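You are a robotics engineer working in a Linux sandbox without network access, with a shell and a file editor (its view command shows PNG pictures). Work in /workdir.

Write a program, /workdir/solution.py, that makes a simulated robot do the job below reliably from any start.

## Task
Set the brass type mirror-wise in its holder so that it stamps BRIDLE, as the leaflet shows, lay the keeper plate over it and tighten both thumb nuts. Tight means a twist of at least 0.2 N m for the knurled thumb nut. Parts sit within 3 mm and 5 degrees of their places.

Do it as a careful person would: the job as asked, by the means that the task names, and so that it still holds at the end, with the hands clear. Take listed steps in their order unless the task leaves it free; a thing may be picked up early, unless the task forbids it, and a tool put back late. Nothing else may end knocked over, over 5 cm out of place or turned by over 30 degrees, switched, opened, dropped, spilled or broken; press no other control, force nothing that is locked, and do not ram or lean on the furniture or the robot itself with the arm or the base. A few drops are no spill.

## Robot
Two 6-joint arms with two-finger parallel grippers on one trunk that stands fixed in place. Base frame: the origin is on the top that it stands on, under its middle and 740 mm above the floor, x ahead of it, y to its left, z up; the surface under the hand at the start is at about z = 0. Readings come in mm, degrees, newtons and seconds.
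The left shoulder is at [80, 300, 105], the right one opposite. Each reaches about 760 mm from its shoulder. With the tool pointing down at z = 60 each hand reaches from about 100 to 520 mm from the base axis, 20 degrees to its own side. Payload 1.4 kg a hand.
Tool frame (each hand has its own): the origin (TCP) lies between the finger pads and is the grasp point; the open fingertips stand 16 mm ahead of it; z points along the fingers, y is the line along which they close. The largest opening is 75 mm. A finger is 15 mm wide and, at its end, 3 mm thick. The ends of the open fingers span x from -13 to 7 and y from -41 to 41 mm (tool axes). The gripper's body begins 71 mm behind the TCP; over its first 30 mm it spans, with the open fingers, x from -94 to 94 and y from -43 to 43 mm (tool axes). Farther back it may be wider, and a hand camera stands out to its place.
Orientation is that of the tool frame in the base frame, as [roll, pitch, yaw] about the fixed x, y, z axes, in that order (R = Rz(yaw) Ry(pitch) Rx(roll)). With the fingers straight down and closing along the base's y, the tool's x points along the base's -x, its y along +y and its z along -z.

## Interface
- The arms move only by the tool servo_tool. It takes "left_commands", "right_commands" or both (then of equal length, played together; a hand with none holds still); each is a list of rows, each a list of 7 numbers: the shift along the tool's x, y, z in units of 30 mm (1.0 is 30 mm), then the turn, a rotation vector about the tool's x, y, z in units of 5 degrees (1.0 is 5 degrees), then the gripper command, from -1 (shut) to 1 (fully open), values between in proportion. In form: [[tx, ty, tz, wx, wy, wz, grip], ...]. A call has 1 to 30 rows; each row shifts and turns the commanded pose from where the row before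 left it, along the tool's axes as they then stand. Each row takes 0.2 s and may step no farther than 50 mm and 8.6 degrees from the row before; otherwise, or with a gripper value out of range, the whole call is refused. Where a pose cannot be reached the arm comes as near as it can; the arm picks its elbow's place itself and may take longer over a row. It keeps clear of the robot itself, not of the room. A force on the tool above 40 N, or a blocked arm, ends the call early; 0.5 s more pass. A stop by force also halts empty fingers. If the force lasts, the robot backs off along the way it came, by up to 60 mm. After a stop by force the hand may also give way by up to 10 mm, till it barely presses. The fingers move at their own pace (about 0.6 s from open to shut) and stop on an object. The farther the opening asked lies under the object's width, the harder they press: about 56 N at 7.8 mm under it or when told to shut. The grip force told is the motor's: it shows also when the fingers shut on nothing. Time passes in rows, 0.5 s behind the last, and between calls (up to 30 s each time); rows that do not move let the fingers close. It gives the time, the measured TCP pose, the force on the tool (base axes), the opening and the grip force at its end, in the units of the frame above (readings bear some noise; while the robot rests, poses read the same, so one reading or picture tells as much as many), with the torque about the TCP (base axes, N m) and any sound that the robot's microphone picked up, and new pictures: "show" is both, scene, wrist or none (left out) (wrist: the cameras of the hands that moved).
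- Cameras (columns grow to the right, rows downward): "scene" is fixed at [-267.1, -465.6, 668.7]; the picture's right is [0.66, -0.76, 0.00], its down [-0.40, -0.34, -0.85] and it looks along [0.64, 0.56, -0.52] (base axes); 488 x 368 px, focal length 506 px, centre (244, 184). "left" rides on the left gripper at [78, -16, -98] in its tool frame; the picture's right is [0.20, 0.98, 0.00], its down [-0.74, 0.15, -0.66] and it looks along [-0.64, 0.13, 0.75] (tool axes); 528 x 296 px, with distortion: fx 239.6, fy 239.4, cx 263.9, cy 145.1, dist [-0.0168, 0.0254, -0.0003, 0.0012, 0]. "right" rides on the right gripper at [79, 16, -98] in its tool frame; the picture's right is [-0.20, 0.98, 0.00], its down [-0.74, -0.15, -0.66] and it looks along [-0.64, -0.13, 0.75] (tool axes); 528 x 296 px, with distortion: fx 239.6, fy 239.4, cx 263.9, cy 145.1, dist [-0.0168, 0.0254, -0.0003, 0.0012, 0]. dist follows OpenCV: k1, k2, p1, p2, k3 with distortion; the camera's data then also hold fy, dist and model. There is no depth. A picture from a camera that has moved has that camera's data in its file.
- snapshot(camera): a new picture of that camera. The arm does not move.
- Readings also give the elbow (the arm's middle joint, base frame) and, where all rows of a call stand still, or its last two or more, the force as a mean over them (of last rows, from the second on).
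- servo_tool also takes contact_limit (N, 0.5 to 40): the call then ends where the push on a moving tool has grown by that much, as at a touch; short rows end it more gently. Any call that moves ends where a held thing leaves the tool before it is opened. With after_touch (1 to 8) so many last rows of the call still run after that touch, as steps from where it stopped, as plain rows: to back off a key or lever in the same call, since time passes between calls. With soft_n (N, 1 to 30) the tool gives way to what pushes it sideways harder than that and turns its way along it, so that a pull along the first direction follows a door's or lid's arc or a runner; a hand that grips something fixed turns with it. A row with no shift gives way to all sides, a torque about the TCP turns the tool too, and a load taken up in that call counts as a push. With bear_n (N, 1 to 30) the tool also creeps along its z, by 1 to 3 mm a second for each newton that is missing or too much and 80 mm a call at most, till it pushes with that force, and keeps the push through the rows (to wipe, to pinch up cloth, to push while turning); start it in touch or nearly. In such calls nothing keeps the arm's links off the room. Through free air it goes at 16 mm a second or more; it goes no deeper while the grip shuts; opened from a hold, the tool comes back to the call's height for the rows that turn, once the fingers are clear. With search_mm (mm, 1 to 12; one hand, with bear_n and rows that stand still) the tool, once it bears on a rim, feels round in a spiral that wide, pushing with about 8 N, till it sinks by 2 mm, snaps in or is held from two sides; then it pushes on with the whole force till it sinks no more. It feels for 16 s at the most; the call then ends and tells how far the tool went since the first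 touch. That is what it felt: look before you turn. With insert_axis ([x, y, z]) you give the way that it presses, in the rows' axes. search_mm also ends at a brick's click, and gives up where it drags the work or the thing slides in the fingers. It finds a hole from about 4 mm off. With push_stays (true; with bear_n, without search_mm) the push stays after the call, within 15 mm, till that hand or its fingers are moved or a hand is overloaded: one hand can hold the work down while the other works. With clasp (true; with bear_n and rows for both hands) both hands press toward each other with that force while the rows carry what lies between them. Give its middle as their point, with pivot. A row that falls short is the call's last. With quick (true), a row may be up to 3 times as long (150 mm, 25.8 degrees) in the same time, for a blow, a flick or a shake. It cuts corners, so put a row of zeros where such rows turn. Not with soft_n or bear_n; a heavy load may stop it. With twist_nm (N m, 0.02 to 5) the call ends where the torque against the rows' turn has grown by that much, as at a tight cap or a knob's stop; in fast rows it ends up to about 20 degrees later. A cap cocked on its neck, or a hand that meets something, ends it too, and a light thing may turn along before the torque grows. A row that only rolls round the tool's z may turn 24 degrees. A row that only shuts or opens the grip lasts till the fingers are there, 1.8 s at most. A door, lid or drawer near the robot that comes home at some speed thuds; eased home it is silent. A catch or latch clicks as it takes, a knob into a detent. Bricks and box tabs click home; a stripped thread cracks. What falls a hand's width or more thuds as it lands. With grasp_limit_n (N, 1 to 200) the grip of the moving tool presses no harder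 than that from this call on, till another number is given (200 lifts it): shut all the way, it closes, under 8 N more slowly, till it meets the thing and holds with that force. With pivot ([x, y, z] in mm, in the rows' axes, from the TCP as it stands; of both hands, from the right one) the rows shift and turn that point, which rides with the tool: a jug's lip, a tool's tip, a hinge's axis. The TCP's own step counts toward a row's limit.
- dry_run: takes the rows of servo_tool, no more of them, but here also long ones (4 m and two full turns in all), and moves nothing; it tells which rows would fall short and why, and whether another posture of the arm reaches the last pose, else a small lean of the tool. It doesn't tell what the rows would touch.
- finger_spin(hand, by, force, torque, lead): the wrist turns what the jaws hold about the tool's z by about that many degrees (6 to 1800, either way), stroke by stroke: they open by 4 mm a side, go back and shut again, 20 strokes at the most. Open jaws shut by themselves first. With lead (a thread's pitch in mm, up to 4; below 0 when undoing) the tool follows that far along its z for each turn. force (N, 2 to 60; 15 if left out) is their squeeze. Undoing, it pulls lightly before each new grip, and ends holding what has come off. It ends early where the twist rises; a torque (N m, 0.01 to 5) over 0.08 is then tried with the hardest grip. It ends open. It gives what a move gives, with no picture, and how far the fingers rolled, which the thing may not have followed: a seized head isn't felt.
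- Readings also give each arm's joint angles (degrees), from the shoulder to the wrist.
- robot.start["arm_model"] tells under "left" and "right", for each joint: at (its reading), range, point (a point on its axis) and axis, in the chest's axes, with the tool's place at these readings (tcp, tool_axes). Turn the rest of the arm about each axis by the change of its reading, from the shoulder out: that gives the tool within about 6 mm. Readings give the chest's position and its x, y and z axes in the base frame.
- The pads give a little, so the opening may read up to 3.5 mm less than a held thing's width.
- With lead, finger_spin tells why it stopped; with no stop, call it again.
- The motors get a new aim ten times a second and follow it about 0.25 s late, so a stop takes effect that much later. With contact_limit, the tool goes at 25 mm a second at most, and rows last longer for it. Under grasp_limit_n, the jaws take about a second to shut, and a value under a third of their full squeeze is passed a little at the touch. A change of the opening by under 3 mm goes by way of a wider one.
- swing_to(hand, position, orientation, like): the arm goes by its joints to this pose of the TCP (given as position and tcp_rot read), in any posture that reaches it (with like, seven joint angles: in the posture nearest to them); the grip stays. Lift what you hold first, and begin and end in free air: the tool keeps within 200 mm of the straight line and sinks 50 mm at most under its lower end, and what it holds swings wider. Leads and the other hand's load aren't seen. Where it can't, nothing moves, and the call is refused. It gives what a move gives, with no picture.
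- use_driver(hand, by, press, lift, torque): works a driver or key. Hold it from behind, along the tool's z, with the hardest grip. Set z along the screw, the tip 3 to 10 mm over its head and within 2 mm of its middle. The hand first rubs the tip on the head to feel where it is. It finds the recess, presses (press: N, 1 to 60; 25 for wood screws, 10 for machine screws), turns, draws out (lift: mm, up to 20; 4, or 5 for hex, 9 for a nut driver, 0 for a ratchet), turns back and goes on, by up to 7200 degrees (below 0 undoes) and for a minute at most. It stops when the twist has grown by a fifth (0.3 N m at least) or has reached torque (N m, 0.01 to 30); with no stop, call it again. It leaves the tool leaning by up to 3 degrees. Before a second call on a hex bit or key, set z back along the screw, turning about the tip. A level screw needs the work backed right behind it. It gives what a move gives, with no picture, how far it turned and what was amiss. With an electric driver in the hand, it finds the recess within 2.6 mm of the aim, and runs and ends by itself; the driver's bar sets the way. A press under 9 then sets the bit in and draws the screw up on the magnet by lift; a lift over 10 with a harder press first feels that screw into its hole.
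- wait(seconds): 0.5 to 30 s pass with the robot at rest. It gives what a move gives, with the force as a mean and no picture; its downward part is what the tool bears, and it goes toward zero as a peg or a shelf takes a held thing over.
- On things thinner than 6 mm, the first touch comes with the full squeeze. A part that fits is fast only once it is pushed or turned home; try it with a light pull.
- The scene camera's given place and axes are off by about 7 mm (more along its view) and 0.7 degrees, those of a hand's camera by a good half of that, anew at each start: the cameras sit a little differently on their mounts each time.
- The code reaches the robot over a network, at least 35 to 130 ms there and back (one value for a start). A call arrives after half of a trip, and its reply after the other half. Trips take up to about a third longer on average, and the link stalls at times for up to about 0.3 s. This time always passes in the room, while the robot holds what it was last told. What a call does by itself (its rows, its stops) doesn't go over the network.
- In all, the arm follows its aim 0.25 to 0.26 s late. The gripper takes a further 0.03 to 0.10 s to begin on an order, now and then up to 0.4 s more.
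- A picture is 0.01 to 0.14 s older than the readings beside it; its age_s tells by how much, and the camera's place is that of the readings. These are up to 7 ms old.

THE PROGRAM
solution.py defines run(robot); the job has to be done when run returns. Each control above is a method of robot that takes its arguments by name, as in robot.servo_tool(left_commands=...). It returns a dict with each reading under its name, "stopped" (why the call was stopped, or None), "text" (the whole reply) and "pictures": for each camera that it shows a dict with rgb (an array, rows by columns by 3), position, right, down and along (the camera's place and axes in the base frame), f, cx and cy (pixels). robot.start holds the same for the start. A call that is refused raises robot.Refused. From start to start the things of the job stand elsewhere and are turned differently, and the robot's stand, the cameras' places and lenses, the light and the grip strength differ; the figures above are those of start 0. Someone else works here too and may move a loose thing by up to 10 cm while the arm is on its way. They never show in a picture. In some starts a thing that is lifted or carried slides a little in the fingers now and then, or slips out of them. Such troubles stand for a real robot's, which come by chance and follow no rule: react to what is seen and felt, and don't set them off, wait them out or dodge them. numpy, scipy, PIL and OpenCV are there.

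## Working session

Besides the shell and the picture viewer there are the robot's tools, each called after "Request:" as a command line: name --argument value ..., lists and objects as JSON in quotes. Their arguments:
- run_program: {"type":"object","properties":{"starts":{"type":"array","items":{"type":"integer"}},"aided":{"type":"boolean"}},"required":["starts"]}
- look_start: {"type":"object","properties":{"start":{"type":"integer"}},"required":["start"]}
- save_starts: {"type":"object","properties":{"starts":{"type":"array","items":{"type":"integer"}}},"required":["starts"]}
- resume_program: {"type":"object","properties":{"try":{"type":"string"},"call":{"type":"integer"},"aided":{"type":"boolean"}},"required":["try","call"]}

Start 0 reads:
time_s: 0.0
left_position: [399.2, 296.1, 112.4]
left_tcp_rot: [-179.6, -0.7, -180.0]
left_contact_force: [-0.7, 0.4, -0.9]
left_moment: [0.0, -0.04, -0.03]
left_gripper_width: 74.9
left_finger_force: 0.1
left_joint angles: [0.4, 25.6, 0.0, 76.1, 79.0, 89.6, 0.4]
left_elbow: [195.0, 296.4, 342.1]
right_position: [397.9, -296.3, 120.1]
right_tcp_rot: [179.6, -1.9, 179.9]
right_contact_force: [-0.4, 0.3, 0.7]
right_moment: [0.02, -0.02, 0.02]
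right_gripper_width: 74.9
right_finger_force: 0.0
right_joint angles: [0.4, 26.6, 0.0, 73.2, 82.1, 89.6, 0.5]
right_elbow: [198.9, -300.8, 340.6]
chest position: [0.1, 0.1, 104.9]
chest axes: [[1.0, 0.0, 0.0], [0.0, 1.0, 0.0], [0.0, 0.0, 1.0]]
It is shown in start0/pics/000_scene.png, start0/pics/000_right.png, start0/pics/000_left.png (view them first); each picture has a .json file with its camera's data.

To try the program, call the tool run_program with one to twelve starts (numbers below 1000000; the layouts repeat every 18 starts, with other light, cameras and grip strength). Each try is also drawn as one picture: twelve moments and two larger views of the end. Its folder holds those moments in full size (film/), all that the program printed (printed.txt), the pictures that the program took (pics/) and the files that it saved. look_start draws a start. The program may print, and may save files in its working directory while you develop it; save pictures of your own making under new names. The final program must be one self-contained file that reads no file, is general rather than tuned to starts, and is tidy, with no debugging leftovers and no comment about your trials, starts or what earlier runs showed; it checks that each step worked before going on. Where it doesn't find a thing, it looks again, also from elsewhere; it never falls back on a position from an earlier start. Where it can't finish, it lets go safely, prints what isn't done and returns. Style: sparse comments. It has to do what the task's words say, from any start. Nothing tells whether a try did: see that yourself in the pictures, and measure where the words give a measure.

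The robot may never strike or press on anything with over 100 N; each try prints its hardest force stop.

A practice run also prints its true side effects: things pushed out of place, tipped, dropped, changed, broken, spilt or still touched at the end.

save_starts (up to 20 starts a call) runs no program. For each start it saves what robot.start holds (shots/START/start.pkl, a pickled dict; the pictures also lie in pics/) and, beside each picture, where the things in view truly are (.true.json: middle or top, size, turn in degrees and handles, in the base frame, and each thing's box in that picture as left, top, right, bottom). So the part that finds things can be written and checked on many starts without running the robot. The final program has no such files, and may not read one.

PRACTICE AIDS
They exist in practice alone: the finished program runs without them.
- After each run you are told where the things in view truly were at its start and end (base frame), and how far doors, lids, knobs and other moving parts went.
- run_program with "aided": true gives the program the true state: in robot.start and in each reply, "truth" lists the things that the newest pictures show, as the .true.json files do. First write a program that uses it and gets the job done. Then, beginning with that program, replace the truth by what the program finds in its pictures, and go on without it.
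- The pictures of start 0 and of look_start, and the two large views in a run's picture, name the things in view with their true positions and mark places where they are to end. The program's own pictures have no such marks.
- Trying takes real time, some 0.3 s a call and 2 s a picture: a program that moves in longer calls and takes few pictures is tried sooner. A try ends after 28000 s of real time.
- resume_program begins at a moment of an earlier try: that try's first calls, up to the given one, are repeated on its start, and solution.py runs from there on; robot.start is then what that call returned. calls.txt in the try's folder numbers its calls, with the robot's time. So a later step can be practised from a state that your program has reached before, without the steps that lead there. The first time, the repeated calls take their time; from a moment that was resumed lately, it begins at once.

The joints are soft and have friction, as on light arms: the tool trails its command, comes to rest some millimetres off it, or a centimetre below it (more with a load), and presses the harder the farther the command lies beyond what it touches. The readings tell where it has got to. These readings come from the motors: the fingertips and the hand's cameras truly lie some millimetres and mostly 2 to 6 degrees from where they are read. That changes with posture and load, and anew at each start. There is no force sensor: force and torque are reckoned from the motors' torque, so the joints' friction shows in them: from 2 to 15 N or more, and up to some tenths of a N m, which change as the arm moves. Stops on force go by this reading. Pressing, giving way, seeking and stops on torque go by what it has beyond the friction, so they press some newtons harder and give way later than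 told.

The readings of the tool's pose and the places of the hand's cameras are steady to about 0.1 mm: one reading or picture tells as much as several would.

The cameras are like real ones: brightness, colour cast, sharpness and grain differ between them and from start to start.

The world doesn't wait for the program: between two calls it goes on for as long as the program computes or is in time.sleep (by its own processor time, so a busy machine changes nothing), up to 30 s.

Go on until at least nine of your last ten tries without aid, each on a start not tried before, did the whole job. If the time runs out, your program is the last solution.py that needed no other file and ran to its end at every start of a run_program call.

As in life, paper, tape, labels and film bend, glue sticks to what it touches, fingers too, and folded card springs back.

```bash
cd /workdir; ls -laR . | head -50; cat start0/pics/*.json; nproc; free -g; python3 -c "import cv2, scipy, numpy; print(cv2.__version__, scipy.__version__, numpy.__version__)"; pip list 2>/dev/null
```

```text
.:
total 16
drwxr-xr-x  4 agent agent 4096 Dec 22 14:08 .
drwxr-xr-x 22 root  root  4096 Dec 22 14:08 ..
drwxr-xr-x  2 agent agent 4096 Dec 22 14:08 pics
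drwxr-xr-x  3 agent agent 4096 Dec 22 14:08 start0

./pics:
total 8
drwxr-xr-x 2 agent agent 4096 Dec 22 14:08 .
drwxr-xr-x 4 agent agent 4096 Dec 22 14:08 ..

./start0:
total 12
drwxr-xr-x 3 agent agent 4096 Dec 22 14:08 .
drwxr-xr-x 4 agent agent 4096 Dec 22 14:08 ..
drwxr-xr-x 2 agent agent 4096 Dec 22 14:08 pics

./start0/pics:
total 672
drwxr-xr-x 2 agent agent   4096 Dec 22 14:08 .
drwxr-xr-x 3 agent agent   4096 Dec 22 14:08 ..
-rw-r--r-- 1 agent agent    275 Jan  1  1970 000_left.json
-rw-r--r-- 1 agent agent 201043 Jan  1  1970 000_left.png
-rw-r--r-- 1 agent agent    275 Jan  1  1970 000_right.json
-rw-r--r-- 1 agent agent 178931 Jan  1  1970 000_right.png
-rw-r--r-- 1 agent agent    196 Jan  1  1970 000_scene.json
-rw-r--r-- 1 agent agent 281706 Jan  1  1970 000_scene.png
{"position": [322.0, 279.0, 211.6], "right": [-0.2034, 0.9791, -0.0039], "down": [0.7464, 0.1576, 0.6466], "along": [0.6336, 0.1286, -0.7629], "f": 239.6, "cx": 263.9, "cy": 145.1, "fy": 239.4, "dist": [-0.0168, 0.0254, -0.0003, 0.0012, 0], "model": "radial", "age_s": 0.103}{"position": [322.5, -280.5, 220.8], "right": [0.2042, 0.9789, 0.0001], "down": [0.7592, -0.1584, 0.6313], "along": [0.618, -0.1288, -0.7755], "f": 239.6, "cx": 263.9, "cy": 145.1, "fy": 239.4, "dist": [-0.0168, 0.0254, -0.0003, 0.0012, 0], "model": "radial", "age_s": 0.088}{"position": [-267.1, -465.6, 668.7], "right": [0.655, -0.7556, 0.0], "down": [-0.3964, -0.3436, -0.8514], "along": [0.6433, 0.5577, -0.5246], "f": 505.5, "cx": 244.0, "cy": 184.0, "age_s": 0.091}2
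               total        used        free      shared  buff/cache   available
Mem:               3           0           3           0           0           3
Swap:              0           0           0
4.12.0 1.16.1 2.3.5
```

View /workdir/start0/pics/000_scene.png

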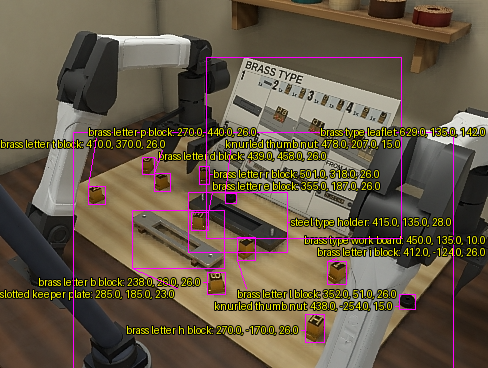

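View /workdir/start0/pics/000_right.png

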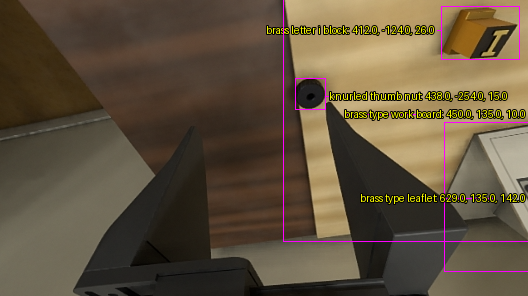

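View /workdir/start0/pics/000_left.png

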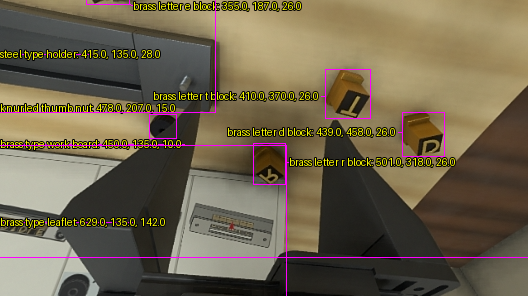

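Request:
save_starts --starts '[0,1,2,3,4,5,6,7,8,9,10,11,12,13,14,15,16,17]'

```text
shots/0: start.pkl, pics/000_scene.true.json, pics/000_right.true.json, pics/000_left.true.json
shots/1: start.pkl, pics/000_scene.true.json, pics/000_right.true.json, pics/000_left.true.json
shots/2: start.pkl, pics/000_scene.true.json, pics/000_right.true.json, pics/000_left.true.json
shots/3: start.pkl, pics/000_scene.true.json, pics/000_right.true.json, pics/000_left.true.json
shots/4: start.pkl, pics/000_scene.true.json, pics/000_right.true.json, pics/000_left.true.json
shots/5: start.pkl, pics/000_scene.true.json, pics/000_right.true.json, pics/000_left.true.json
shots/6: start.pkl, pics/000_scene.true.json, pics/000_right.true.json, pics/000_left.true.json
shots/7: start.pkl, pics/000_scene.true.json, pics/000_right.true.json, pics/000_left.true.json
shots/8: start.pkl, pics/000_scene.true.json, pics/000_right.true.json, pics/000_left.true.json
shots/9: start.pkl, pics/000_scene.true.json, pics/000_right.true.json, pics/000_left.true.json
shots/10: start.pkl, pics/000_scene.true.json, pics/000_right.true.json, pics/000_left.true.json
shots/11: start.pkl, pics/000_scene.true.json, pics/000_right.true.json, pics/000_left.true.json
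shots/12: start.pkl, pics/000_scene.true.json, pics/000_right.true.json, pics/000_left.true.json
shots/13: start.pkl, pics/000_scene.true.json, pics/000_right.true.json, pics/000_left.true.json
shots/14: start.pkl, pics/000_scene.true.json, pics/000_right.true.json, pics/000_left.true.json
shots/15: start.pkl, pics/000_scene.true.json, pics/000_right.true.json, pics/000_left.true.json
shots/16: start.pkl, pics/000_scene.true.json, pics/000_right.true.json, pics/000_left.true.json
shots/17: start.pkl, pics/000_scene.true.json, pics/000_right.true.json, pics/000_left.true.json
```

Request:
look_start --start 1

```text
time_s: 0.0
left_position: [396.9, 296.2, 112.1]
left_tcp_rot: [-179.6, -1.3, 179.9]
left_contact_force: [-0.4, 0.0, 0.4]
left_moment: [0.03, 0.01, -0.02]
left_gripper_width: 75.1
left_finger_force: 0.0
left_joint angles: [0.4, 25.7, 0.0, 76.2, 79.5, 89.6, 0.3]
left_elbow: [195.4, 299.3, 344.7]
right_position: [398.3, -296.6, 118.9]
right_tcp_rot: [179.8, -1.7, 179.9]
right_contact_force: [-0.2, -1.4, -0.4]
right_moment: [-0.01, 0.01, -0.01]
right_gripper_width: 75.0
right_finger_force: 0.2
right_joint angles: [0.4, 26.5, 0.0, 73.5, 81.7, 89.8, 0.5]
right_elbow: [198.6, -299.5, 341.3]
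chest position: [0.1, 0.1, 104.8]
chest axes: [[1.0, 0.0, 0.0], [0.0, 1.0, 0.0], [0.0, 0.0, 1.0]]
pictures: runs/002_start1/pics/000_scene.png, runs/002_start1/pics/000_right.png, runs/002_start1/pics/000_left.png
```

```bash
cd /workdir; ls shots/0 shots/0/pics; cat shots/0/pics/000_scene.true.json; echo; python3 -c "
import pickle
d=pickle.load(open('shots/0/start.pkl','rb'))
for k,v in d.items():
    if k=='pictures':
        for c,p in v.items(): print(c,{a:(b if a!='rgb' else b.shape) for a,b in p.items()})
    else: print(k,':',v)
"
```

```text
shots/0:
pics
start.pkl

shots/0/pics:
000_left.json
000_left.png
000_left.true.json
000_right.json
000_right.png
000_right.true.json
000_scene.json
000_scene.png
000_scene.true.json
{"time_s": 0.0, "things": [{"name": "brass letter b block", "centre": [238.0, 26.0, 26.0], "size": [20.0, 32.0, 34.0], "yaw": 53.0, "tilt": 0, "foot_top_z": [9.0, 43.0], "box": [207, 272, 225, 294]}, {"name": "brass letter r block", "centre": [501.0, 318.0, 26.0], "size": [20.0, 32.0, 34.0], "yaw": -38.0, "tilt": 0, "foot_top_z": [9.0, 43.0], "box": [199, 166, 209, 184]}, {"name": "brass letter i block", "centre": [412.0, -124.0, 26.0], "size": [20.0, 32.0, 34.0], "yaw": 80.0, "tilt": 0, "foot_top_z": [9.0, 43.0], "box": [327, 261, 346, 284]}, {"name": "brass letter d block", "centre": [439.0, 458.0, 26.0], "size": [20.0, 32.0, 34.0], "yaw": -64.0, "tilt": 0, "foot_top_z": [9.0, 43.0], "box": [142, 157, 154, 174]}, {"name": "brass letter l block", "centre": [352.0, 51.0, 26.0], "size": [20.0, 32.0, 34.0], "yaw": 85.0, "tilt": 0, "foot_top_z": [9.0, 43.0], "box": [237, 237, 255, 260]}, {"name": "brass letter e block", "centre": [355.0, 187.0, 26.0], "size": [20.0, 32.0, 34.0], "yaw": 27.0, "tilt": 0, "foot_top_z": [9.0, 43.0], "box": [191, 212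, 208, 230]}, {"name": "slotted keeper plate", "centre": [285.0, 185.0, 23.0], "size": [232.0, 46.0, 8.0], "yaw": -90.0, "tilt": 0, "foot_top_z": [19.0, 27.0], "box": [132, 210, 224, 268]}, {"name": "knurled thumb nut", "centre": [478.0, 207.0, 15.0], "size": [28.0, 26.0, 12.0], "yaw": -5.0, "tilt": 0, "foot_top_z": [9.0, 21.0], "box": [225, 193, 236, 203]}, {"name": "knurled thumb nut", "centre": [438.0, -254.0, 15.0], "size": [28.0, 26.0, 12.0], "yaw": 26.0, "tilt": 0, "foot_top_z": [9.0, 21.0], "box": [399, 294, 415, 309]}, {"name": "brass letter t block", "centre": [410.0, 370.0, 26.0], "size": [20.0, 32.0, 34.0], "yaw": -97.0, "tilt": 0, "foot_top_z": [9.0, 43.0], "box": [154, 173, 170, 191]}, {"name": "steel type holder", "centre": [415.0, 135.0, 28.0], "size": [236.0, 58.0, 37.0], "yaw": -90.0, "tilt": 0, "foot_top_z": [9.0, 46.0], "box": [188, 192, 287, 252]}, {"name": "brass type work board", "centre": [450.0, 135.0, 10.0], "size": [800.0, 560.0, 19.0], "yaw": -90.0, "tilt": 0, "foot_top_z": [0.0, 19.0], "box": [73, 132, 453, 368]}, {"name": "brass letter h block", "centre": [270.0, -170.0, 26.0], "size": [20.0, 32.0, 34.0], "yaw": -84.0, "tilt": 0, "foot_top_z": [9.0, 43.0], "box": [305, 314, 324, 342]}, {"name": "brass letter p block", "centre": [270.0, 440.0, 26.0], "size": [20.0, 32.0, 34.0], "yaw": -95.0, "tilt": 0, "foot_top_z": [9.0, 43.0], "box": [88, 186, 105, 204]}, {"name": "brass type leaflet", "centre": [629.0, 135.0, 142.0], "size": [420.0, 193.0, 265.0], "yaw": -90.0, "tilt": 0, "foot_top_z": [9.0, 274.0], "box": [206, 57, 401, 238]}]}
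stopped : None
text : time_s: 0.0
left_position: [399.2, 296.1, 112.4]
left_tcp_rot: [-179.6, -0.7, -180.0]
left_contact_force: [-0.7, 0.4, -0.9]
left_moment: [0.0, -0.04, -0.03]
left_gripper_width: 74.9
left_finger_force: 0.1
left_joint angles: [0.4, 25.6, 0.0, 76.1, 79.0, 89.6, 0.4]
left_elbow: [195.0, 296.4, 342.1]
right_position: [397.9, -296.3, 120.1]
right_tcp_rot: [179.6, -1.9, 179.9]
right_contact_force: [-0.4, 0.3, 0.7]
right_moment: [0.02, -0.02, 0.02]
right_gripper_width: 74.9
right_finger_force: 0.0
right_joint angles: [0.4, 26.6, 0.0, 73.2, 82.1, 89.6, 0.5]
right_elbow: [198.9, -300.8, 340.6]
chest position: [0.1, 0.1, 104.9]
chest axes: [[1.0, 0.0, 0.0], [0.0, 1.0, 0.0], [0.0, 0.0, 1.0]]
time_s : 0.0
left_position : [399.2, 296.1, 112.4]
left_tcp_rot : [-179.6, -0.7, -180.0]
left_contact_force : [-0.7, 0.4, -0.9]
left_moment : [0.0, -0.04, -0.03]
left_gripper_width : 74.9
left_finger_force : 0.1
left_joint angles : [0.4, 25.6, 0.0, 76.1, 79.0, 89.6, 0.4]
left_elbow : [195.0, 296.4, 342.1]
right_position : [397.9, -296.3, 120.1]
right_tcp_rot : [179.6, -1.9, 179.9]
right_contact_force : [-0.4, 0.3, 0.7]
right_moment : [0.02, -0.02, 0.02]
right_gripper_width : 74.9
right_finger_force : 0.0
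right_joint angles : [0.4, 26.6, 0.0, 73.2, 82.1, 89.6, 0.5]
right_elbow : [198.9, -300.8, 340.6]
chest position : [0.1, 0.1, 104.9]
chest axes : [[1.0, 0.0, 0.0], [0.0, 1.0, 0.0], [0.0, 0.0, 1.0]]
scene {'position': array([-267.1, -465.6,  668.7]), 'right': array([ 0.655 , -0.7556,  0.    ]), 'down': array([-0.3964, -0.3436, -0.8514]), 'along': array([ 0.6433,  0.5577, -0.5246]), 'f': 505.5, 'cx': 244.0, 'cy': 184.0, 'age_s': 0.091, 'rgb': (368, 488, 3)}
right {'position': array([ 322.5, -280.5,  220.8]), 'right': array([2.042e-01, 9.789e-01, 1.000e-04]), 'down': array([ 0.7592, -0.1584,  0.6313]), 'along': array([ 0.618 , -0.1288, -0.7755]), 'f': 239.6, 'cx': 263.9, 'cy': 145.1, 'fy': 239.4, 'dist': array([-0.0168,  0.0254, -0.0003,  0.0012,  0.    ]), 'model': 'radial', 'age_s': 0.088, 'rgb': (296, 528, 3)}
left {'position': array([322. , 279. , 211.6]), 'right': array([-0.2034,  0.9791, -0.0039]), 'down': array([0.7464, 0.1576, 0.6466]), 'along': array([ 0.6336,  0.1286, -0.7629]), 'f': 239.6, 'cx': 263.9, 'cy': 145.1, 'fy': 239.4, 'dist': array([-0.0168,  0.0254, -0.0003,  0.0012,  0.    ]), 'model': 'radial', 'age_s': 0.103, 'rgb': (296, 528, 3)}
arm_model : {'left': {'at': [0.39, 25.62, 0.0, 76.07, 79.02, 89.6, 0.41], 'range': [[-148.0, 173.0], [-88.0, 118.0], [0.0, 0.0], [2.0, 175.0], [-88.0, 88.0], [2.0, 178.0], [-118.0, 118.0]], 'point': [[60.0, 300.0, -40.9], [80.0, 299.8, 0.0], [80.0, 299.8, 0.0], [194.2, 299.1, 238.1], [446.2, 297.4, 247.2], [484.8, 297.1, 172.7], [444.9, 297.1, 137.9]], 'axis': [[0.0, 0.0, -1.0], [0.0068, 1.0, 0.0], [0.0, 0.0, 0.0], [0.0068, 1.0, 0.0], [0.0068, 1.0, 0.0], [0.9999, -0.0068, -0.0124], [0.0125, 0.0069, 0.9999]], 'slides': [False, False, False, False, False, False, False], 'tcp': [399.2, 296.2, 7.5], 'tool_axes': [[-0.9999, -0.0004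, 0.0125], [-0.0005, 1.0, -0.0069], [-0.0125, -0.0069, -0.9999]]}, 'right': {'at': [0.37, 26.58, 0.0, 73.15, 82.14, 89.62, 0.45], 'range': [[-148.0, 173.0], [-88.0, 118.0], [0.0, 0.0], [2.0, 175.0], [-88.0, 88.0], [2.0, 178.0], [-118.0, 118.0]], 'point': [[60.0, -300.0, -40.9], [80.0, -299.8, 0.0], [80.0, -299.8, 0.0], [198.1, -299.1, 236.1], [449.7, -297.4, 253.8], [486.8, -297.2, 178.6], [446.2, -297.3, 144.6]], 'axis': [[0.0, 0.0, 1.0], [-0.0065, 1.0, 0.0], [0.0, 0.0, 0.0], [-0.0065, 1.0, 0.0], [-0.0065, 1.0, 0.0], [-0.9994, -0.0065, 0.0327], [-0.0328, 0.0064, -0.9994]], 'slides': [False, False, False, False, False, False, False], 'tcp': [397.9, -296.4, 15.1], 'tool_axes': [[-0.9995, 0.0015, 0.0328], [0.0017, 1.0, 0.0063], [-0.0328, 0.0064, -0.9994]]}}
```

View /workdir/runs/002_start1/pics/000_scene.png

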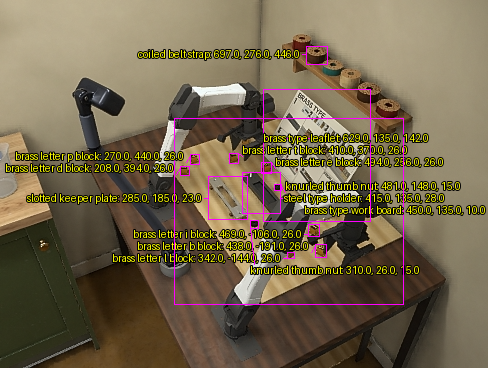

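```bash
cd /workdir; cat > lay.py <<'E'
import json,pickle,sys,numpy as np
for s in map(int,sys.argv[1:]):
    th={}
    for c in ('scene','left','right'):
        for t in json.load(open(f'shots/{s}/pics/000_{c}.true.json'))['things']:
            th[(t['name'],tuple(t['centre']))]=t
    d=pickle.load(open(f'shots/{s}/start.pkl','rb'))
    p=d['pictures']['scene']
    print('--',s,'scene',p['position'],p['f'],p['rgb'].shape,'L',d['left_position'],'R',d['right_position'], 'fL',d['pictures']['left']['f'])
    print('   ','; '.join(f"{k[0].replace('brass letter ','').replace(' block','').replace('brass type ','').replace('knurled thumb ','').replace('slotted keeper ','').replace('steel type ','')} {int(k[1][0])},{int(k[1][1])},{int(k[1][2])} y{int(t['yaw'])}" + (f" t{t['tilt']}" if t['tilt'] else '') for k,t in sorted(th.items())))
E
python3 lay.py $(seq 0 17)
python3 -c "
from PIL import Image
im=Image.new('RGB',(488*3,368*3))
for s in range(9): im.paste(Image.open(f'shots/{s}/pics/000_scene.png'),(488*(s%3),368*(s//3)))
im.save('pics/m0.png')
for s in range(9): im.paste(Image.open(f'shots/{s+9}/pics/000_scene.png'),(488*(s%3),368*(s//3)))
im.save('pics/m1.png')
"
```

```text
-- 0 scene [-267.1 -465.6  668.7] 505.5 (368, 488, 3) L [399.2, 296.1, 112.4] R [397.9, -296.3, 120.1] fL 239.6
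    b 238,26,26 y53; d 439,458,26 y-64; e 355,187,26 y27; h 270,-170,26 y-84; i 412,-124,26 y80; l 352,51,26 y85; p 270,440,26 y-95; r 501,318,26 y-38; t 410,370,26 y-97; leaflet 629,135,142 y-90; work board 450,135,10 y-90; nut 438,-254,15 y26; nut 478,207,15 y-5; plate 285,185,23 y-90; holder 415,135,28 y-90
-- 1 scene [ -308.2 -1013.9  1302.4] 505.5 (368, 488, 3) L [396.9, 296.2, 112.1] R [398.3, -296.6, 118.9] fL 239.6
    b 438,-191,26 y-152; d 208,394,26 y-121; e 494,256,26 y88; i 469,-106,26 y14; l 342,-144,26 y-163; p 270,440,26 y-95; t 410,370,26 y-97; leaflet 629,135,142 y-90; work board 450,135,10 y-90; coiled belt strap 697,276,446 y-113; nut 310,26,15 y-30; nut 481,148,15 y-114; plate 285,185,23 y-90; holder 415,135,28 y-90
-- 2 scene [  48.5   99.4 1076.6] 484.9 (368, 488, 3) L [398.4, 295.8, 103.5] R [398.8, -295.8, 118.8] fL 239.6
    b 428,-115,26 y82; d 504,454,26 y-58; e 544,30,26 y-6; h 320,-220,26 y-84; i 445,-179,26 y-45; l 277,49,26 y-31; p 320,390,26 y-95; r 316,341,26 y145; t 460,320,26 y-97; leaflet 679,85,142 y-90; work board 500,85,10 y-90; nut 483,-306,15 y-112; nut 547,305,15 y160; plate 335,135,23 y-90; holder 465,85,28 y-90
-- 3 scene [-364.6 -754.2  846.3] 505.5 (368, 488, 3) L [396.7, 296.2, 108.5] R [400.6, -296.1, 116.7] fL 239.6
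    b 352,105,26 y-80; d 194,343,26 y-13; e 504,161,26 y-173; i 287,-223,26 y-108; l 244,17,26 y-85; p 270,440,26 y-95; r 492,451,26 y-101; t 410,370,26 y-97; leaflet 629,135,142 y-90; work board 450,135,10 y-90; nut 193,44,15 y-158; nut 362,497,15 y95; plate 285,185,23 y-90; holder 415,135,28 y-90
-- 4 scene [ -53.4 -870.3  991.8] 505.5 (368, 488, 3) L [242.5, 491.1, 108.4] R [397.7, -296.5, 119.1] fL 239.6
    b 432,-147,26 y103; d 369,444,26 y14; e 211,416,26 y5; h 270,-170,26 y-84; i 174,18,26 y-149; l 197,118,26 y-139; p 270,440,26 y-95; r 483,177,26 y128; t 410,370,26 y-97; work board 450,135,10 y-90; nut 451,517,15 y28; nut 470,-89,15 y57; plate 285,185,23 y-90; holder 415,135,28 y-90
-- 5 scene [ -19.  -451.   868.4] 458.5 (368, 488, 3) L [399.2, 296.7, 120.1] R [396.8, -296.8, 125.9] fL 239.6
    d 550,258,26 y58; e 271,88,26 y141; i 543,-122,26 y-143; l 464,-310,26 y50; p 320,390,26 y-95; r 236,286,26 y111; t 460,320,26 y-97; leaflet 679,85,142 y-90; work board 500,85,10 y-90; nut 398,61,15 y-14; nut 438,252,15 y159; plate 335,135,23 y-90; holder 465,85,28 y-90
-- 6 scene [-320.5 -669.3 1031.2] 505.5 (368, 488, 3) L [398.6, 296.2, 111.8] R [397.8, -296.4, 119.2] fL 239.6
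    b 257,-148,26 y147; d 512,385,26 y29; e 521,139,26 y177; h 320,-220,26 y-84; i 257,45,26 y45; l 439,-107,26 y-24; p 320,390,26 y-95; r 459,387,26 y-178; t 460,320,26 y-97; leaflet 679,85,142 y-90; work board 500,85,10 y-90; nut 403,-295,15 y-149; nut 510,447,15 y-50; plate 335,135,23 y-90; holder 465,85,28 y-90
-- 7 scene [  94.   113.9 1035.7] 487.0 (368, 488, 3) L [398.2, 296.4, 112.4] R [398.5, -296.7, 119.2] fL 239.6
    b 402,176,26 y-101; d 400,93,26 y118; e 461,252,26 y-115; h 320,-220,26 y-84; i 532,-10,26 y-70; l 422,-153,26 y176; p 320,390,26 y-95; t 460,320,26 y-97; leaflet 679,85,142 y-90; work board 500,85,10 y-90; nut 390,222,15 y85; nut 478,-112,15 y56; plate 335,135,23 y-90; holder 465,85,28 y-90
-- 8 scene [ 169.7 -205.2 1025.5] 454.8 (368, 488, 3) L [399.1, 297.1, 111.2] R [398.6, -296.7, 118.3] fL 239.6
    b 543,66,26 y129; d 230,98,26 y98; e 498,471,26 y155; h 320,-220,26 y-84; i 459,-196,26 y163; l 366,-161,26 y-27; p 320,390,26 y-95; r 403,87,26 y82; t 460,320,26 y-97; leaflet 679,85,142 y-90; work board 500,85,10 y-90; nut 518,-120,15 y-62; nut 539,286,15 y-14; plate 335,135,23 y-90; holder 465,85,28 y-90
-- 9 scene [  85.3 -610.5  704.8] 463.6 (368, 488, 3) L [398.0, 296.1, 112.4] R [398.7, -296.3, 118.9] fL 239.6
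    b 356,-178,26 y-23; d 218,344,26 y113; e 355,562,10 y170 t90; h 270,-170,26 y-84; i 232,44,26 y168; l 416,-246,26 y-136; p 270,440,26 y-95; r 334,399,26 y-169; t 410,370,26 y-97; leaflet 629,135,142 y-90; work board 450,135,10 y-90; nut 301,488,15 y-30; nut 440,-56,15 y23; plate 285,185,23 y-90; holder 415,135,28 y-90
-- 10 scene [ -63.7 -527.  1217.1] 505.5 (368, 488, 3) L [284.1, 577.3, 77.6] R [398.7, -296.6, 118.1] fL 239.6
    b 472,118,26 y1; d 361,494,26 y-151; e 469,451,26 y-172; l 199,149,26 y-128; p 270,440,26 y-95; r 407,501,26 y158; t 410,370,26 y-97; work board 450,135,10 y-90; nut 296,17,15 y27; nut 410,294,15 y58; plate 285,185,23 y-90; holder 415,135,28 y-90
-- 11 scene [-134.4 -751.  1046.1] 505.5 (368, 488, 3) L [397.7, 296.3, 112.1] R [398.4, -296.8, 119.0] fL 239.6
    b 444,-163,26 y152; d 277,501,26 y106; e 223,345,26 y-171; i 151,36,26 y22; l 274,-249,26 y-147; p 220,440,26 y-95; r 344,444,26 y-129; t 360,370,26 y-97; leaflet 579,135,142 y-90; work board 400,135,10 y-90; coiled belt strap 647,182,443 y-46; coiled belt strap 647,276,446 y-113; nut 132,-70,15 y79; nut 182,210,15 y172; plate 235,185,23 y-90; holder 365,135,28 y-90
-- 12 scene [-438.3 -789.1 1421.2] 505.5 (368, 488, 3) L [398.1, 296.7, 112.6] R [399.0, -296.6, 118.7] fL 239.6
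    b 318,-234,26 y134; d 154,306,26 y64; e 299,76,26 y1; h 220,-170,26 y-84; i 156,-111,26 y-107; l 435,-172,26 y-26; r 351,424,26 y-66; t 360,370,26 y-97; leaflet 579,135,142 y-90; work board 400,135,10 y-90; coiled belt strap 647,276,446 y-113; coiled belt strap 647,370,449 y180; nut 147,-25,15 y67; nut 300,357,15 y135; plate 235,185,23 y-90; holder 365,135,28 y-90
-- 13 scene [ -88.6  -66.2 1389.8] 505.5 (368, 488, 3) L [398.7, 296.8, 109.1] R [399.1, -296.3, 118.5] fL 239.6
    b 254,-139,26 y109; d 499,468,26 y22; e 518,258,26 y-82; h 320,-220,26 y-84; i 522,-170,26 y-124; l 510,-230,26 y86; p 320,390,26 y-95; r 359,461,26 y-55; t 460,320,26 y-97; leaflet 679,85,142 y-90; work board 500,85,10 y-90; nut 276,309,15 y15; nut 284,25,15 y-97; plate 335,135,23 y-90; holder 465,85,28 y-90
-- 14 scene [-465.1 -845.8  379.8] 505.5 (368, 488, 3) L [398.0, 296.4, 112.5] R [399.1, -296.5, 119.1] fL 239.6
    b 532,-35,26 y-82; d 392,153,26 y-143; e 529,393,26 y-171; h 320,-220,26 y-84; i 502,-290,26 y16; l 407,-172,26 y21; p 320,390,26 y-95; r 379,442,26 y-150; t 460,320,26 y-97; leaflet 679,85,142 y-90; work board 500,85,10 y-90; nut 539,214,15 y-162; nut 545,-250,15 y-177; plate 335,135,23 y-90; holder 465,85,28 y-90
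-- 15 scene [-447.9 -841.8  443.6] 505.5 (368, 488, 3) L [396.7, 296.6, 119.0] R [398.7, -296.5, 119.0] fL 239.6
    b 455,-140,26 y31; d 417,336,26 y-4; e 521,358,26 y-166; h 320,-220,26 y-84; i 452,-296,26 y-57; l 379,-286,26 y37; p 320,390,26 y-95; r 268,391,26 y173; t 460,320,26 y-97; leaflet 679,85,142 y-90; work board 500,85,10 y-90; nut 320,-168,15 y-128; nut 424,428,15 y-132; plate 335,135,23 y-90; holder 465,85,28 y-90
-- 16 scene [ -167.  -1142.   1172.7] 505.5 (368, 488, 3) L [397.3, 296.7, 110.7] R [398.4, -296.9, 117.6] fL 239.6
    b 375,-146,26 y-2; d 390,297,26 y-103; e 443,492,26 y-112; h 320,-170,26 y-84; i 540,-49,26 y-47; l 260,80,26 y-53; p 320,440,26 y-95; r 266,293,26 y138; t 460,370,26 y-97; leaflet 679,135,142 y-90; work board 500,135,10 y-90; nut 369,-234,15 y87; nut 511,293,15 y-66; plate 335,185,23 y-90; holder 465,135,28 y-90
-- 17 scene [-519.6 -654.3  871.4] 505.5 (368, 488, 3) L [398.8, 296.4, 124.5] R [398.7, -296.8, 126.3] fL 239.6
    b 292,95,26 y23; d 439,441,26 y129; e 152,175,26 y39; h 220,-170,26 y-84; i 305,35,26 y-47; l 447,-108,26 y-65; r 424,234,26 y-74; t 360,370,26 y-97; leaflet 579,135,142 y-90; work board 400,135,10 y-90; coiled belt strap 647,276,446 y-113; coiled belt strap 647,370,449 y180; nut 335,328,15 y11; nut 337,-251,15 y175; plate 235,185,23 y-90; holder 365,135,28 y-90
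```

View /workdir/pics/m0.png

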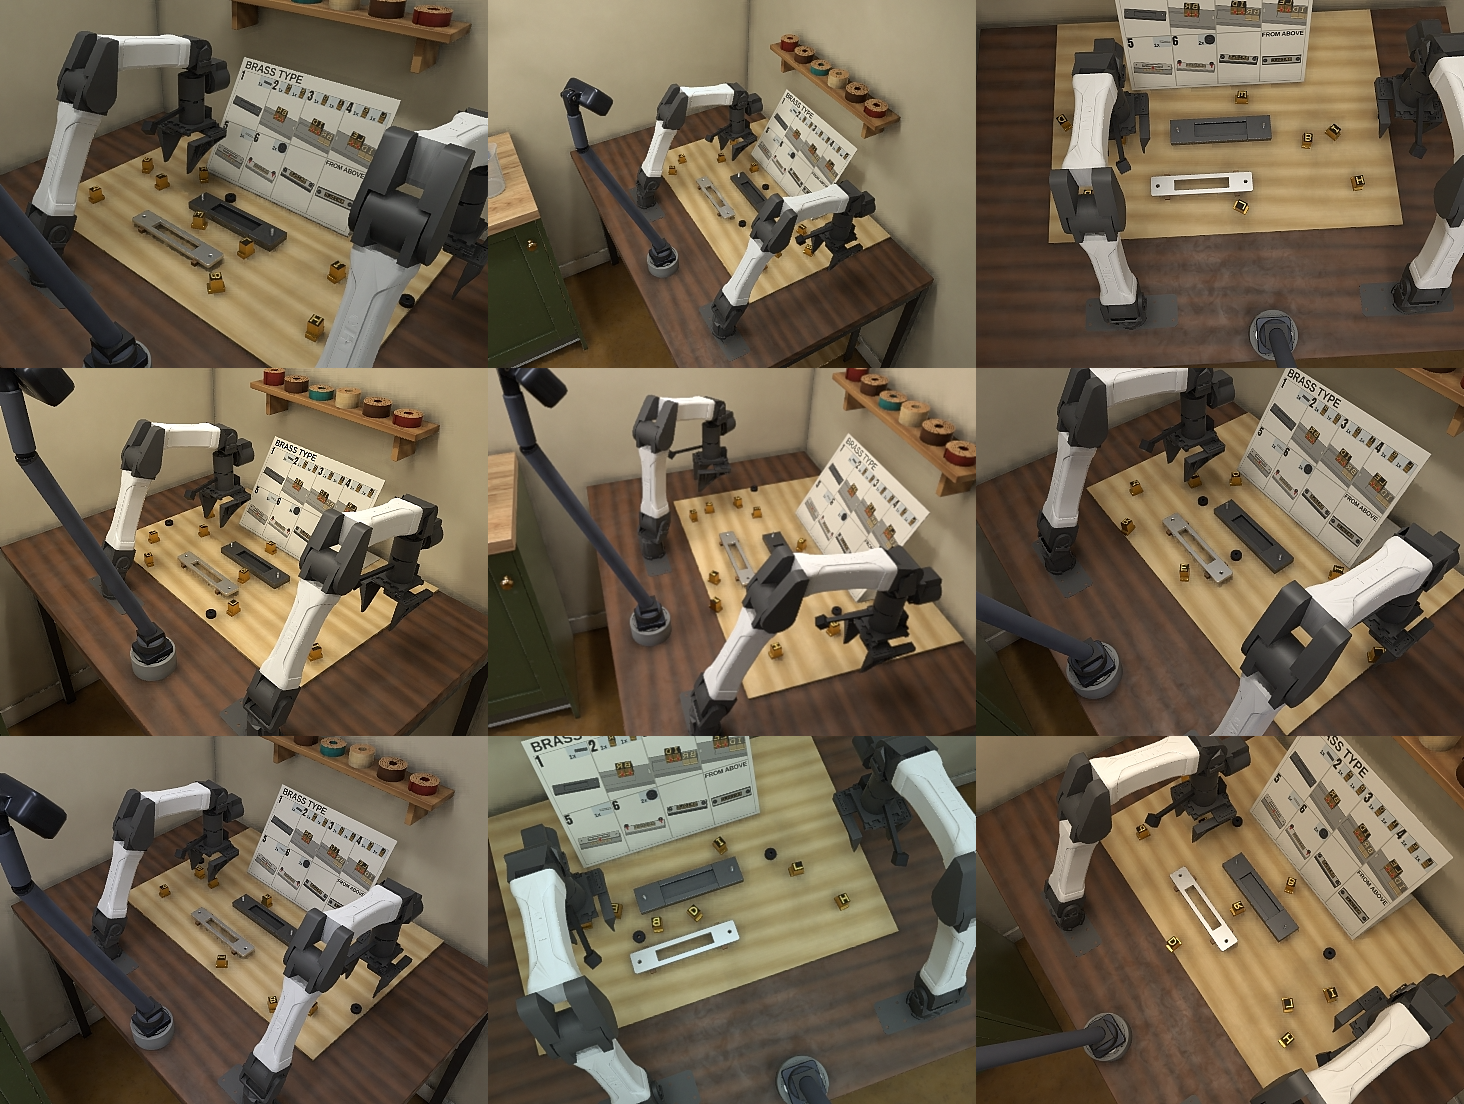

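```bash
cd /workdir; mkdir -p dev; cat > dev/base.py <<'E'
import numpy as np, cv2, pickle
from scipy.spatial.transform import Rotation as Rot
np.set_printoptions(precision=1, suppress=True, linewidth=200)

def rpy(a): return Rot.from_euler('xyz', a, degrees=True).as_matrix()
def rz(a): return Rot.from_euler('z', a, degrees=True).as_matrix()
def ry(a): return Rot.from_euler('y', a, degrees=True).as_matrix()
DOWN = np.diag([-1., 1., -1.])
def down(yaw=0, pitch=0): return rz(yaw) @ ry(pitch) @ DOWN

class Arm:
    def __init__(s, robot, side):
        s.robot, s.side, s.grip = robot, side, 1.0
        s.take(robot.start)
        s.cp, s.cR = s.p.copy(), s.R.copy()
        s.n = 0
    def take(s, r):
        s.r = r
        s.p = np.array(r[s.side + '_position'], float)
        s.R = rpy(r[s.side + '_tcp_rot'])
    def rows(s, p, R, step=30, turn=7):
        d = np.array(p, float) - s.cp
        w = Rot.from_matrix(s.cR.T @ R).as_rotvec()
        n = max(1, int(np.ceil(max(np.linalg.norm(d) / step, np.degrees(np.linalg.norm(w)) / turn))))
        out = []
        for i in range(n):
            out.append([*(s.cR.T @ d / n / 30), *(np.degrees(w) / n / 5), s.grip])
            s.cR = s.cR @ Rot.from_rotvec(w / n).as_matrix()
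        s.cp = np.array(p, float)
        return [[float(x) for x in r] for r in out]
    def send(s, rows, **kw):
        for i in range(0, len(rows), 30):
            r = s.robot.servo_tool(**{s.side + '_commands': rows[i:i + 30]}, **kw)
            s.take(r)
        return r
    def go(s, p, R, **kw):
        r = s.send(s.rows(p, R), **kw)
        print(s.side, 'cmd', s.cp, 'got', s.p, 'err', s.p - s.cp, np.degrees(Rot.from_matrix(s.R @ s.cR.T).as_rotvec()), 'F', r[s.side + '_contact_force'], 'q', r[s.side + '_joint angles'], r['stopped'], 't', r['time_s'])
        return r
    def snap(s, name):
        r = s.robot.snapshot(camera=s.side)
        pickle.dump(dict(r, last={k: v for k, v in s.r.items() if k != 'pictures'}), open(name + '.pkl', 'wb'))
        return r
E
cat dev/base.py > solution.py; cat >> solution.py <<'E'
def run(robot):
    L = Arm(robot, 'left'); Rr = Arm(robot, 'right')
    print(robot.start.keys())
    r = L.go(L.cp, L.cR); print(r['text']); print(r.keys())
    L.go(L.cp, L.cR)
    L.go([330, 250, 200], down())
    L.go(L.cp, L.cR)
    L.go([400, 200, 200], down(0, -25)); r = L.snap('a0'); print(r.keys(), r.get('text'))
    L.go([470, 220, 200], down(0, -25)); L.snap('a1')
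    L.go([470, 60, 200], down(0, -25)); L.snap('a2')
    L.go([480, 220, 110], down(0, -25)); L.snap('a3')
    L.go([480, 60, 110], down(0, -25)); L.snap('a4')
    L.go([380, 135, 110], down(0, 0)); L.snap('a5')
    L.go([380, 135, 110], down(0, 30)); L.snap('a6')
    L.go([260, 185, 100], down(0, 0)); L.snap('a7')
    L.go([260, 185, 100], down(0, 30)); L.snap('a8')
    L.go([415, 135, 80], down(0, 0)); L.snap('a9')
    L.go([415, 135, 80], down(90, 0)); L.snap('a10')
    L.go([415, 135, 120], down(-90, 0)); L.snap('a11')
    L.grip=-1
    L.go([415, 135, 120], down(-90, 0)); L.go([415, 135, 120], down(-90, 0)); L.snap('a12')
E
```

```text
(no output)
```

Request:
run_program --starts '[0]' --aided true

```text
start 0: the program ran to its end; ended at 33 s after 31 calls; force stops 0; side effects: none; picture: runs/003_start0/film.png
truly, at the start (base frame, mm): brass letter b block middle [238.0, 26.0, 26.0], turned 53.0 degrees; brass letter r block middle [501.0, 318.0, 26.0], turned -38.0 degrees; brass letter i block middle [412.0, -124.0, 26.0], turned 80.0 degrees; brass letter d block middle [439.0, 458.0, 26.0], turned -64.0 degrees; brass letter l block middle [352.0, 51.0, 26.0], turned 85.0 degrees; brass letter e block middle [355.0, 187.0, 26.0], turned 27.0 degrees; slotted keeper plate middle [285.0, 185.0, 23.0], turned -90.0 degrees; knurled thumb nut middle [478.0, 207.0, 15.0], turned -5.0 degrees; knurled thumb nut middle [438.0, -254.0, 15.0], turned 26.0 degrees; brass letter t block middle [410.0, 370.0, 26.0], turned -97.0 degrees; steel type holder middle [415.0, 135.0, 28.0], turned -90.0 degrees; brass type work board middle [450.0, 135.0, 10.0], turned -90.0 degrees; brass letter h block middle [270.0, -170.0, 26.0], turned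 -84.0 degrees; brass letter p block middle [270.0, 440.0, 26.0], turned -95.0 degrees; brass type leaflet middle [629.0, 135.0, 142.0], turned -90.0 degrees
truly, at the end (base frame, mm): brass letter b block middle [238.0, 26.0, 26.0], turned 53.0 degrees; brass letter r block middle [501.0, 318.0, 26.0], turned -38.0 degrees; brass letter i block middle [412.0, -124.0, 26.0], turned 80.0 degrees; brass letter d block middle [439.0, 458.0, 26.0], turned -64.0 degrees; brass letter l block middle [352.0, 51.0, 26.0], turned 85.0 degrees; brass letter e block middle [355.0, 187.0, 26.0], turned 27.0 degrees; slotted keeper plate middle [268.0, 189.0, 23.0], turned -92.0 degrees; knurled thumb nut middle [478.0, 207.0, 15.0], turned -5.0 degrees; knurled thumb nut middle [438.0, -254.0, 15.0], turned 26.0 degrees; steel type holder middle [415.0, 135.0, 28.0], turned -90.0 degrees; brass type work board middle [450.0, 135.0, 10.0], turned -90.0 degrees; brass type leaflet middle [629.0, 135.0, 142.0], turned -90.0 degrees; brass letter h block middle [270.0, -170.0, 26.0], turned -84.0 degrees; brass letter t block middle [410.0, 370.0, 26.0], turned -97.0 degrees; brass letter p block middle [270.0, 440.0, 26.0], turned -95.0 degrees; coiled belt strap middle [697.0, 182.0, 443.0], turned -46.0 degrees
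] F [0.3, 0.2, 0.6] q [5.2, 16.3, 0.0, 76.4, 87.4, 89.6, 5.1] None t 3.8
left cmd [400. 200. 200.] got [424.2 216.5 167.7] err [ 24.2  16.5 -32.3] [-0.2  0.6 -0.2] F [3.2, -0.5, 2.1] q [13.8, 10.2, 0.0, 84.4, 61.6, 95.4, 12.6] None t 5.2
dict_keys(['stopped', 'text', 'taken', 'truth', 'pictures']) taken
left cmd [470. 220. 200.] got [494.5 238.5 168.6] err [ 24.5  18.5 -31.4] [ 0.1 -0.4  0.1] F [-2.5, 0.2, -2.4] q [8.7, 24.9, 0.0, 65.1, 64.9, 93.8, 7.9] None t 6.6
left cmd [470.  60. 200.] got [495.7  76.8 165.7] err [ 25.7  16.8 -34.3] [-0.4  0.  -0.3] F [-3.8, 2.1, -2.6] q [28.7, 45.4, 0.0, 31.8, 80.4, 101.3, 26.3] None t 8.5
left cmd [480. 220. 110.] got [504.5 238.5  75.1] err [ 24.5  18.5 -34.9] [0.2 0.6 0.1] F [1.7, -1.0, -0.1] q [8.5, 26.9, 0.0, 83.3, 45.6, 93.8, 7.8] None t 10.7
left cmd [480.  60. 110.] got [505.4  75.3  80.3] err [ 25.4  15.3 -29.7] [-0.5 -0.2 -0.2] F [-2.1, 1.8, -0.8] q [28.3, 40.0, 0.0, 61.3, 55.9, 101.1, 25.9] None t 12.6
left cmd [380. 135. 110.] got [407.  151.7  76.6] err [ 27.   16.7 -33.4] [-0.1 -0.   0.1] F [1.4, -0.1, 1.0] q [20.7, 33.6, 0.0, 72.1, 74.3, 90.0, 20.9] None t 14.3
left cmd [380. 135. 110.] got [410.  149.7  76.6] err [ 30.   14.7 -33.4] [ -0.6 -21.9   0.3] F [-0.7, -0.3, -0.1] q [19.6, 43.0, 0.0, 58.5, 86.0, 86.7, 19.5] None t 15.6
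left cmd [260. 185. 100.] got [307.5 196.   34.4] err [ 47.5  11.  -65.6] [ -1.8 -23.1   0.5] F [3.2, -1.0, 1.9] q [23.9, -8.4, 0.0, 133.9, 32.6, 97.6, 22.9] None t 17.4
left cmd [260. 185. 100.] got [297.8 201.7  25.5] err [ 37.8  16.7 -74.5] [ -0.2 -21.6   0.3] F [-1.6, 1.1, -0.5] q [17.7, 17.5, 0.0, 109.6, 60.8, 87.2, 17.7] None t 19.1
left cmd [415. 135.  80.] got [444.7 154.1  62.8] err [ 29.7  19.1 -17.2] [ -0.3 -19.8  -0.1] F [-2.7, 0.6, -0.3] q [21.4, 23.4, 0.0, 90.2, 47.8, 96.9, 20.2] None t 21.1
left cmd [415. 135.  80.] got [446.5 152.   59.2] err [ 31.5  17.  -20.8] [  0.  -19.6  -0.4] F [-0.7, -0.7, -0.8] q [17.4, 13.7, 0.0, 107.5, 40.1, 95.8, 106.1] None t 24.4
left cmd [415. 135. 120.] got [435.  152.4  95.8] err [ 20.   17.4 -24.2] [ -0.2 -19.6   0.3] F [-0.2, 0.0, -0.5] q [30.9, 17.8, 0.0, 93.5, 51.6, 99.8, -60.3] None t 30.3
left cmd [415. 135. 120.] got [433.6 152.2  97.4] err [ 18.6  17.2 -22.6] [ -0.1 -19.9  -0.1] F [1.1, -0.5, 0.7] q [31.1, 17.2, 0.0, 94.0, 51.5, 100.1, -60.5] None t 31.7
left cmd [415. 135. 120.] got [433.7 152.3  97.3] err [ 18.7  17.3 -22.7] [ -0.1 -19.9  -0.1] F [0.5, 0.2, -0.9] q [31.1, 17.2, 0.0, 94.0, 51.5, 100.1, -60.5] None t 32.5
```

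```bash
cd /workdir; ls runs/003_start0 runs/003_start0/*/ | head -80; head -c 3500 runs/003_start0/printed.txt; cat runs/003_start0/calls.txt | head -20 | cut -c1-300
```

```text
runs/003_start0:
a0.pkl
a1.pkl
a10.pkl
a11.pkl
a12.pkl
a2.pkl
a3.pkl
a4.pkl
a5.pkl
a6.pkl
a7.pkl
a8.pkl
a9.pkl
calls.txt
film
film.png
pics
printed.txt
solution.py

runs/003_start0/film/:
00_0s.png
01_5s.png
02_5s.png
03_11s.png
04_11s.png
05_16s.png
06_16s.png
07_21s.png
08_21s.png
09_30s.png
10_30s.png
11_33s.png

runs/003_start0/pics/:
000_left.json
000_left.png
000_right.json
000_right.png
000_scene.json
000_scene.png
007_left.json
007_left.png
009_left.json
009_left.png
011_left.json
011_left.png
014_left.json
014_left.png
016_left.json
016_left.png
018_left.json
018_left.png
020_left.json
020_left.png
023_left.json
023_left.png
025_left.json
025_left.png
028_left.json
028_left.png
030_left.json
030_left.png
033_left.json
033_left.png
036_left.json
036_left.png
dict_keys(['stopped', 'text', 'time_s', 'left_position', 'left_tcp_rot', 'left_contact_force', 'left_moment', 'left_gripper_width', 'left_finger_force', 'left_joint angles', 'left_elbow', 'right_position', 'right_tcp_rot', 'right_contact_force', 'right_moment', 'right_gripper_width', 'right_finger_force', 'right_joint angles', 'right_elbow', 'chest position', 'chest axes', 'truth', 'pictures', 'arm_model'])
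left cmd [399.2 296.1 112.4] got [399.3 295.9 112.3] err [ 0.1 -0.2 -0.1] [0. 0. 0.] F [-0.4, -1.1, 0.7] q [0.4, 25.6, 0.0, 76.1, 79.0, 89.6, 0.4] None t 0.8
time_s: 0.8
left_position: [399.3, 295.9, 112.3]
left_tcp_rot: [-179.6, -0.7, -180.0]
left_contact_force: [-0.4, -1.1, 0.7]
left_mean force: [0.22, -0.04, 0.26]
left_moment: [0.01, 0.04, 0.02]
left_gripper_width: 74.9
left_finger_force: 0.2
left_joint angles: [0.4, 25.6, 0.0, 76.1, 79.0, 89.6, 0.4]
left_elbow: [195.0, 296.4, 342.1]
right_position: [397.9, -296.0, 120.1]
right_tcp_rot: [179.6, -1.9, 179.9]
right_contact_force: [-0.9, -0.8, -1.2]
right_mean force: [-0.28, 0.36, -0.32]
right_moment: [0.01, 0.04, -0.01]
right_gripper_width: 74.9
right_finger_force: 0.0
right_joint angles: [0.4, 26.6, 0.0, 73.2, 82.1, 89.6, 0.5]
right_elbow: [198.9, -300.8, 340.6]
left joints allow a turn about the tool's z of: [120.0, -120.0]
chest position: [0.1, 0.1, 104.9]
chest axes: [[1.0, 0.0, 0.0], [0.0, 1.0, 0.0], [0.0, 0.0, 1.0]]
dict_keys(['stopped', 'text', 'time_s', 'left_position', 'left_tcp_rot', 'left_contact_force', 'left_mean force', 'left_moment', 'left_gripper_width', 'left_finger_force', 'left_joint angles', 'left_elbow', 'right_position', 'right_tcp_rot', 'right_contact_force', 'right_mean force', 'right_moment', 'right_gripper_width', 'right_finger_force', 'right_joint angles', 'right_elbow', "left joints allow a turn about the tool's z of", 'chest position', 'chest axes', 'truth', 'pictures'])
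left cmd [399.2 296.1 112.4] got [399.3 295.9 112.3] err [ 0.1 -0.2 -0.1] [0. 0. 0.] F [0.1, -0.3, 0.0] q [0.4, 25.6, 0.0, 76.1, 79.0, 89.6, 0.4] None t 1.6
left cmd [330. 250. 200.] got [356.1 268.2 166.7] err [ 26.1  18.2 -33.3] [-0.4 -0.1 -0.1] F [2.3, 0.3, 1.9] q [5.2, 16.2, 0.0, 76.4, 87.3, 89.7, 5.1] None t 3.0
left cmd [330. 250. 200.] got [355.7 268.2 166.5] err [ 25.7  18.2 -33.5] [-0.4  0.1 -0.1] F [0.3, 0.2, 0.6] q [5.2, 16.3, 0.0, 76.4, 87.4, 89.6, 5.1] None t 3.8
left cmd [400. 200. 200.] got [424.2 216.5 167.7] err [ 24.2  16.5 -32.3] [-0.2  0.6 -0.2] F [3.2, -0.5, 2.1] q [13.8, 10.2, 0.0, 84.4, 61.6, 95.4, 12.6] None t 5.2
dict_keys(['stopped', 'text', 'taken', 'truth', 'pictures']) taken
left cmd [470. 220. 200.] got [494.5 238.5 168.6] err [ 24.5  18.5 -31.4] [ 0.1 -0.4  0.1] F [-2.5, 0.2, -2.4] q [8.7, 24.9, 0.0, 65.1, 64.9, 93.8, 7.9] None t 6.6
left cmd [470.  60. 200.] got [495.7  76.8 165.7] err [ 25.7  16.8 -34.3] [-0.4  0.  -0.3] F [-3.8, 2.1, -2.6] q [28.7, 45.4, 0.0, 31.8, 80.4, 101.3, 26.3] None t 8.5
left cmd [480. 220. 110.] got [504.5 238.5  75.1] err [ 24.5  18.5 -34.9] [0.2 0.6 0.1] F [1.7, -1.0, -0.1] q [8.5, 26.9, 0.0, 83.3, 45.6, 93.8, 7.8] None t 10.7
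left cmd [480.  60. 110.] got [505.4  75.3  80.3] err [ 25.4  15.3 -29.7] [-0.5 -0.2 -0.2] F [-2.1, 1.8, -0.8] q [28.3, 40.0, 0.0, 61.3, 55.9, 101.1, 25.9] None t 12.6
left cmd [380. 135. 110.] got [407.  151.7  76.6] err [ 27.   16.7 -33.4] [-0.1 -0.   0.1] F [1.4, -0.1, 1.0] q [20.7, 33.6, 0.0, 72.1, 74.3, 90.0, 20.9] None t 14.3
left cmd [380. 135. 110.] got [410.  149.7  76.6] err [ 30.   14.7 -33.4] 1 0.8 s servo_tool
2 1.6 s servo_tool
3 3.0 s servo_tool
4 3.8 s servo_tool
5 5.2 s servo_tool
6 5.3 s snapshot
7 6.6 s servo_tool
8 6.7 s snapshot
9 8.5 s servo_tool
10 8.6 s snapshot
11 10.7 s servo_tool
12 10.8 s snapshot
13 12.6 s servo_tool
14 12.7 s snapshot
15 14.3 s servo_tool
16 14.4 s snapshot
17 15.6 s servo_tool
18 15.7 s snapshot
19 17.4 s servo_tool
20 17.5 s snapshot
```

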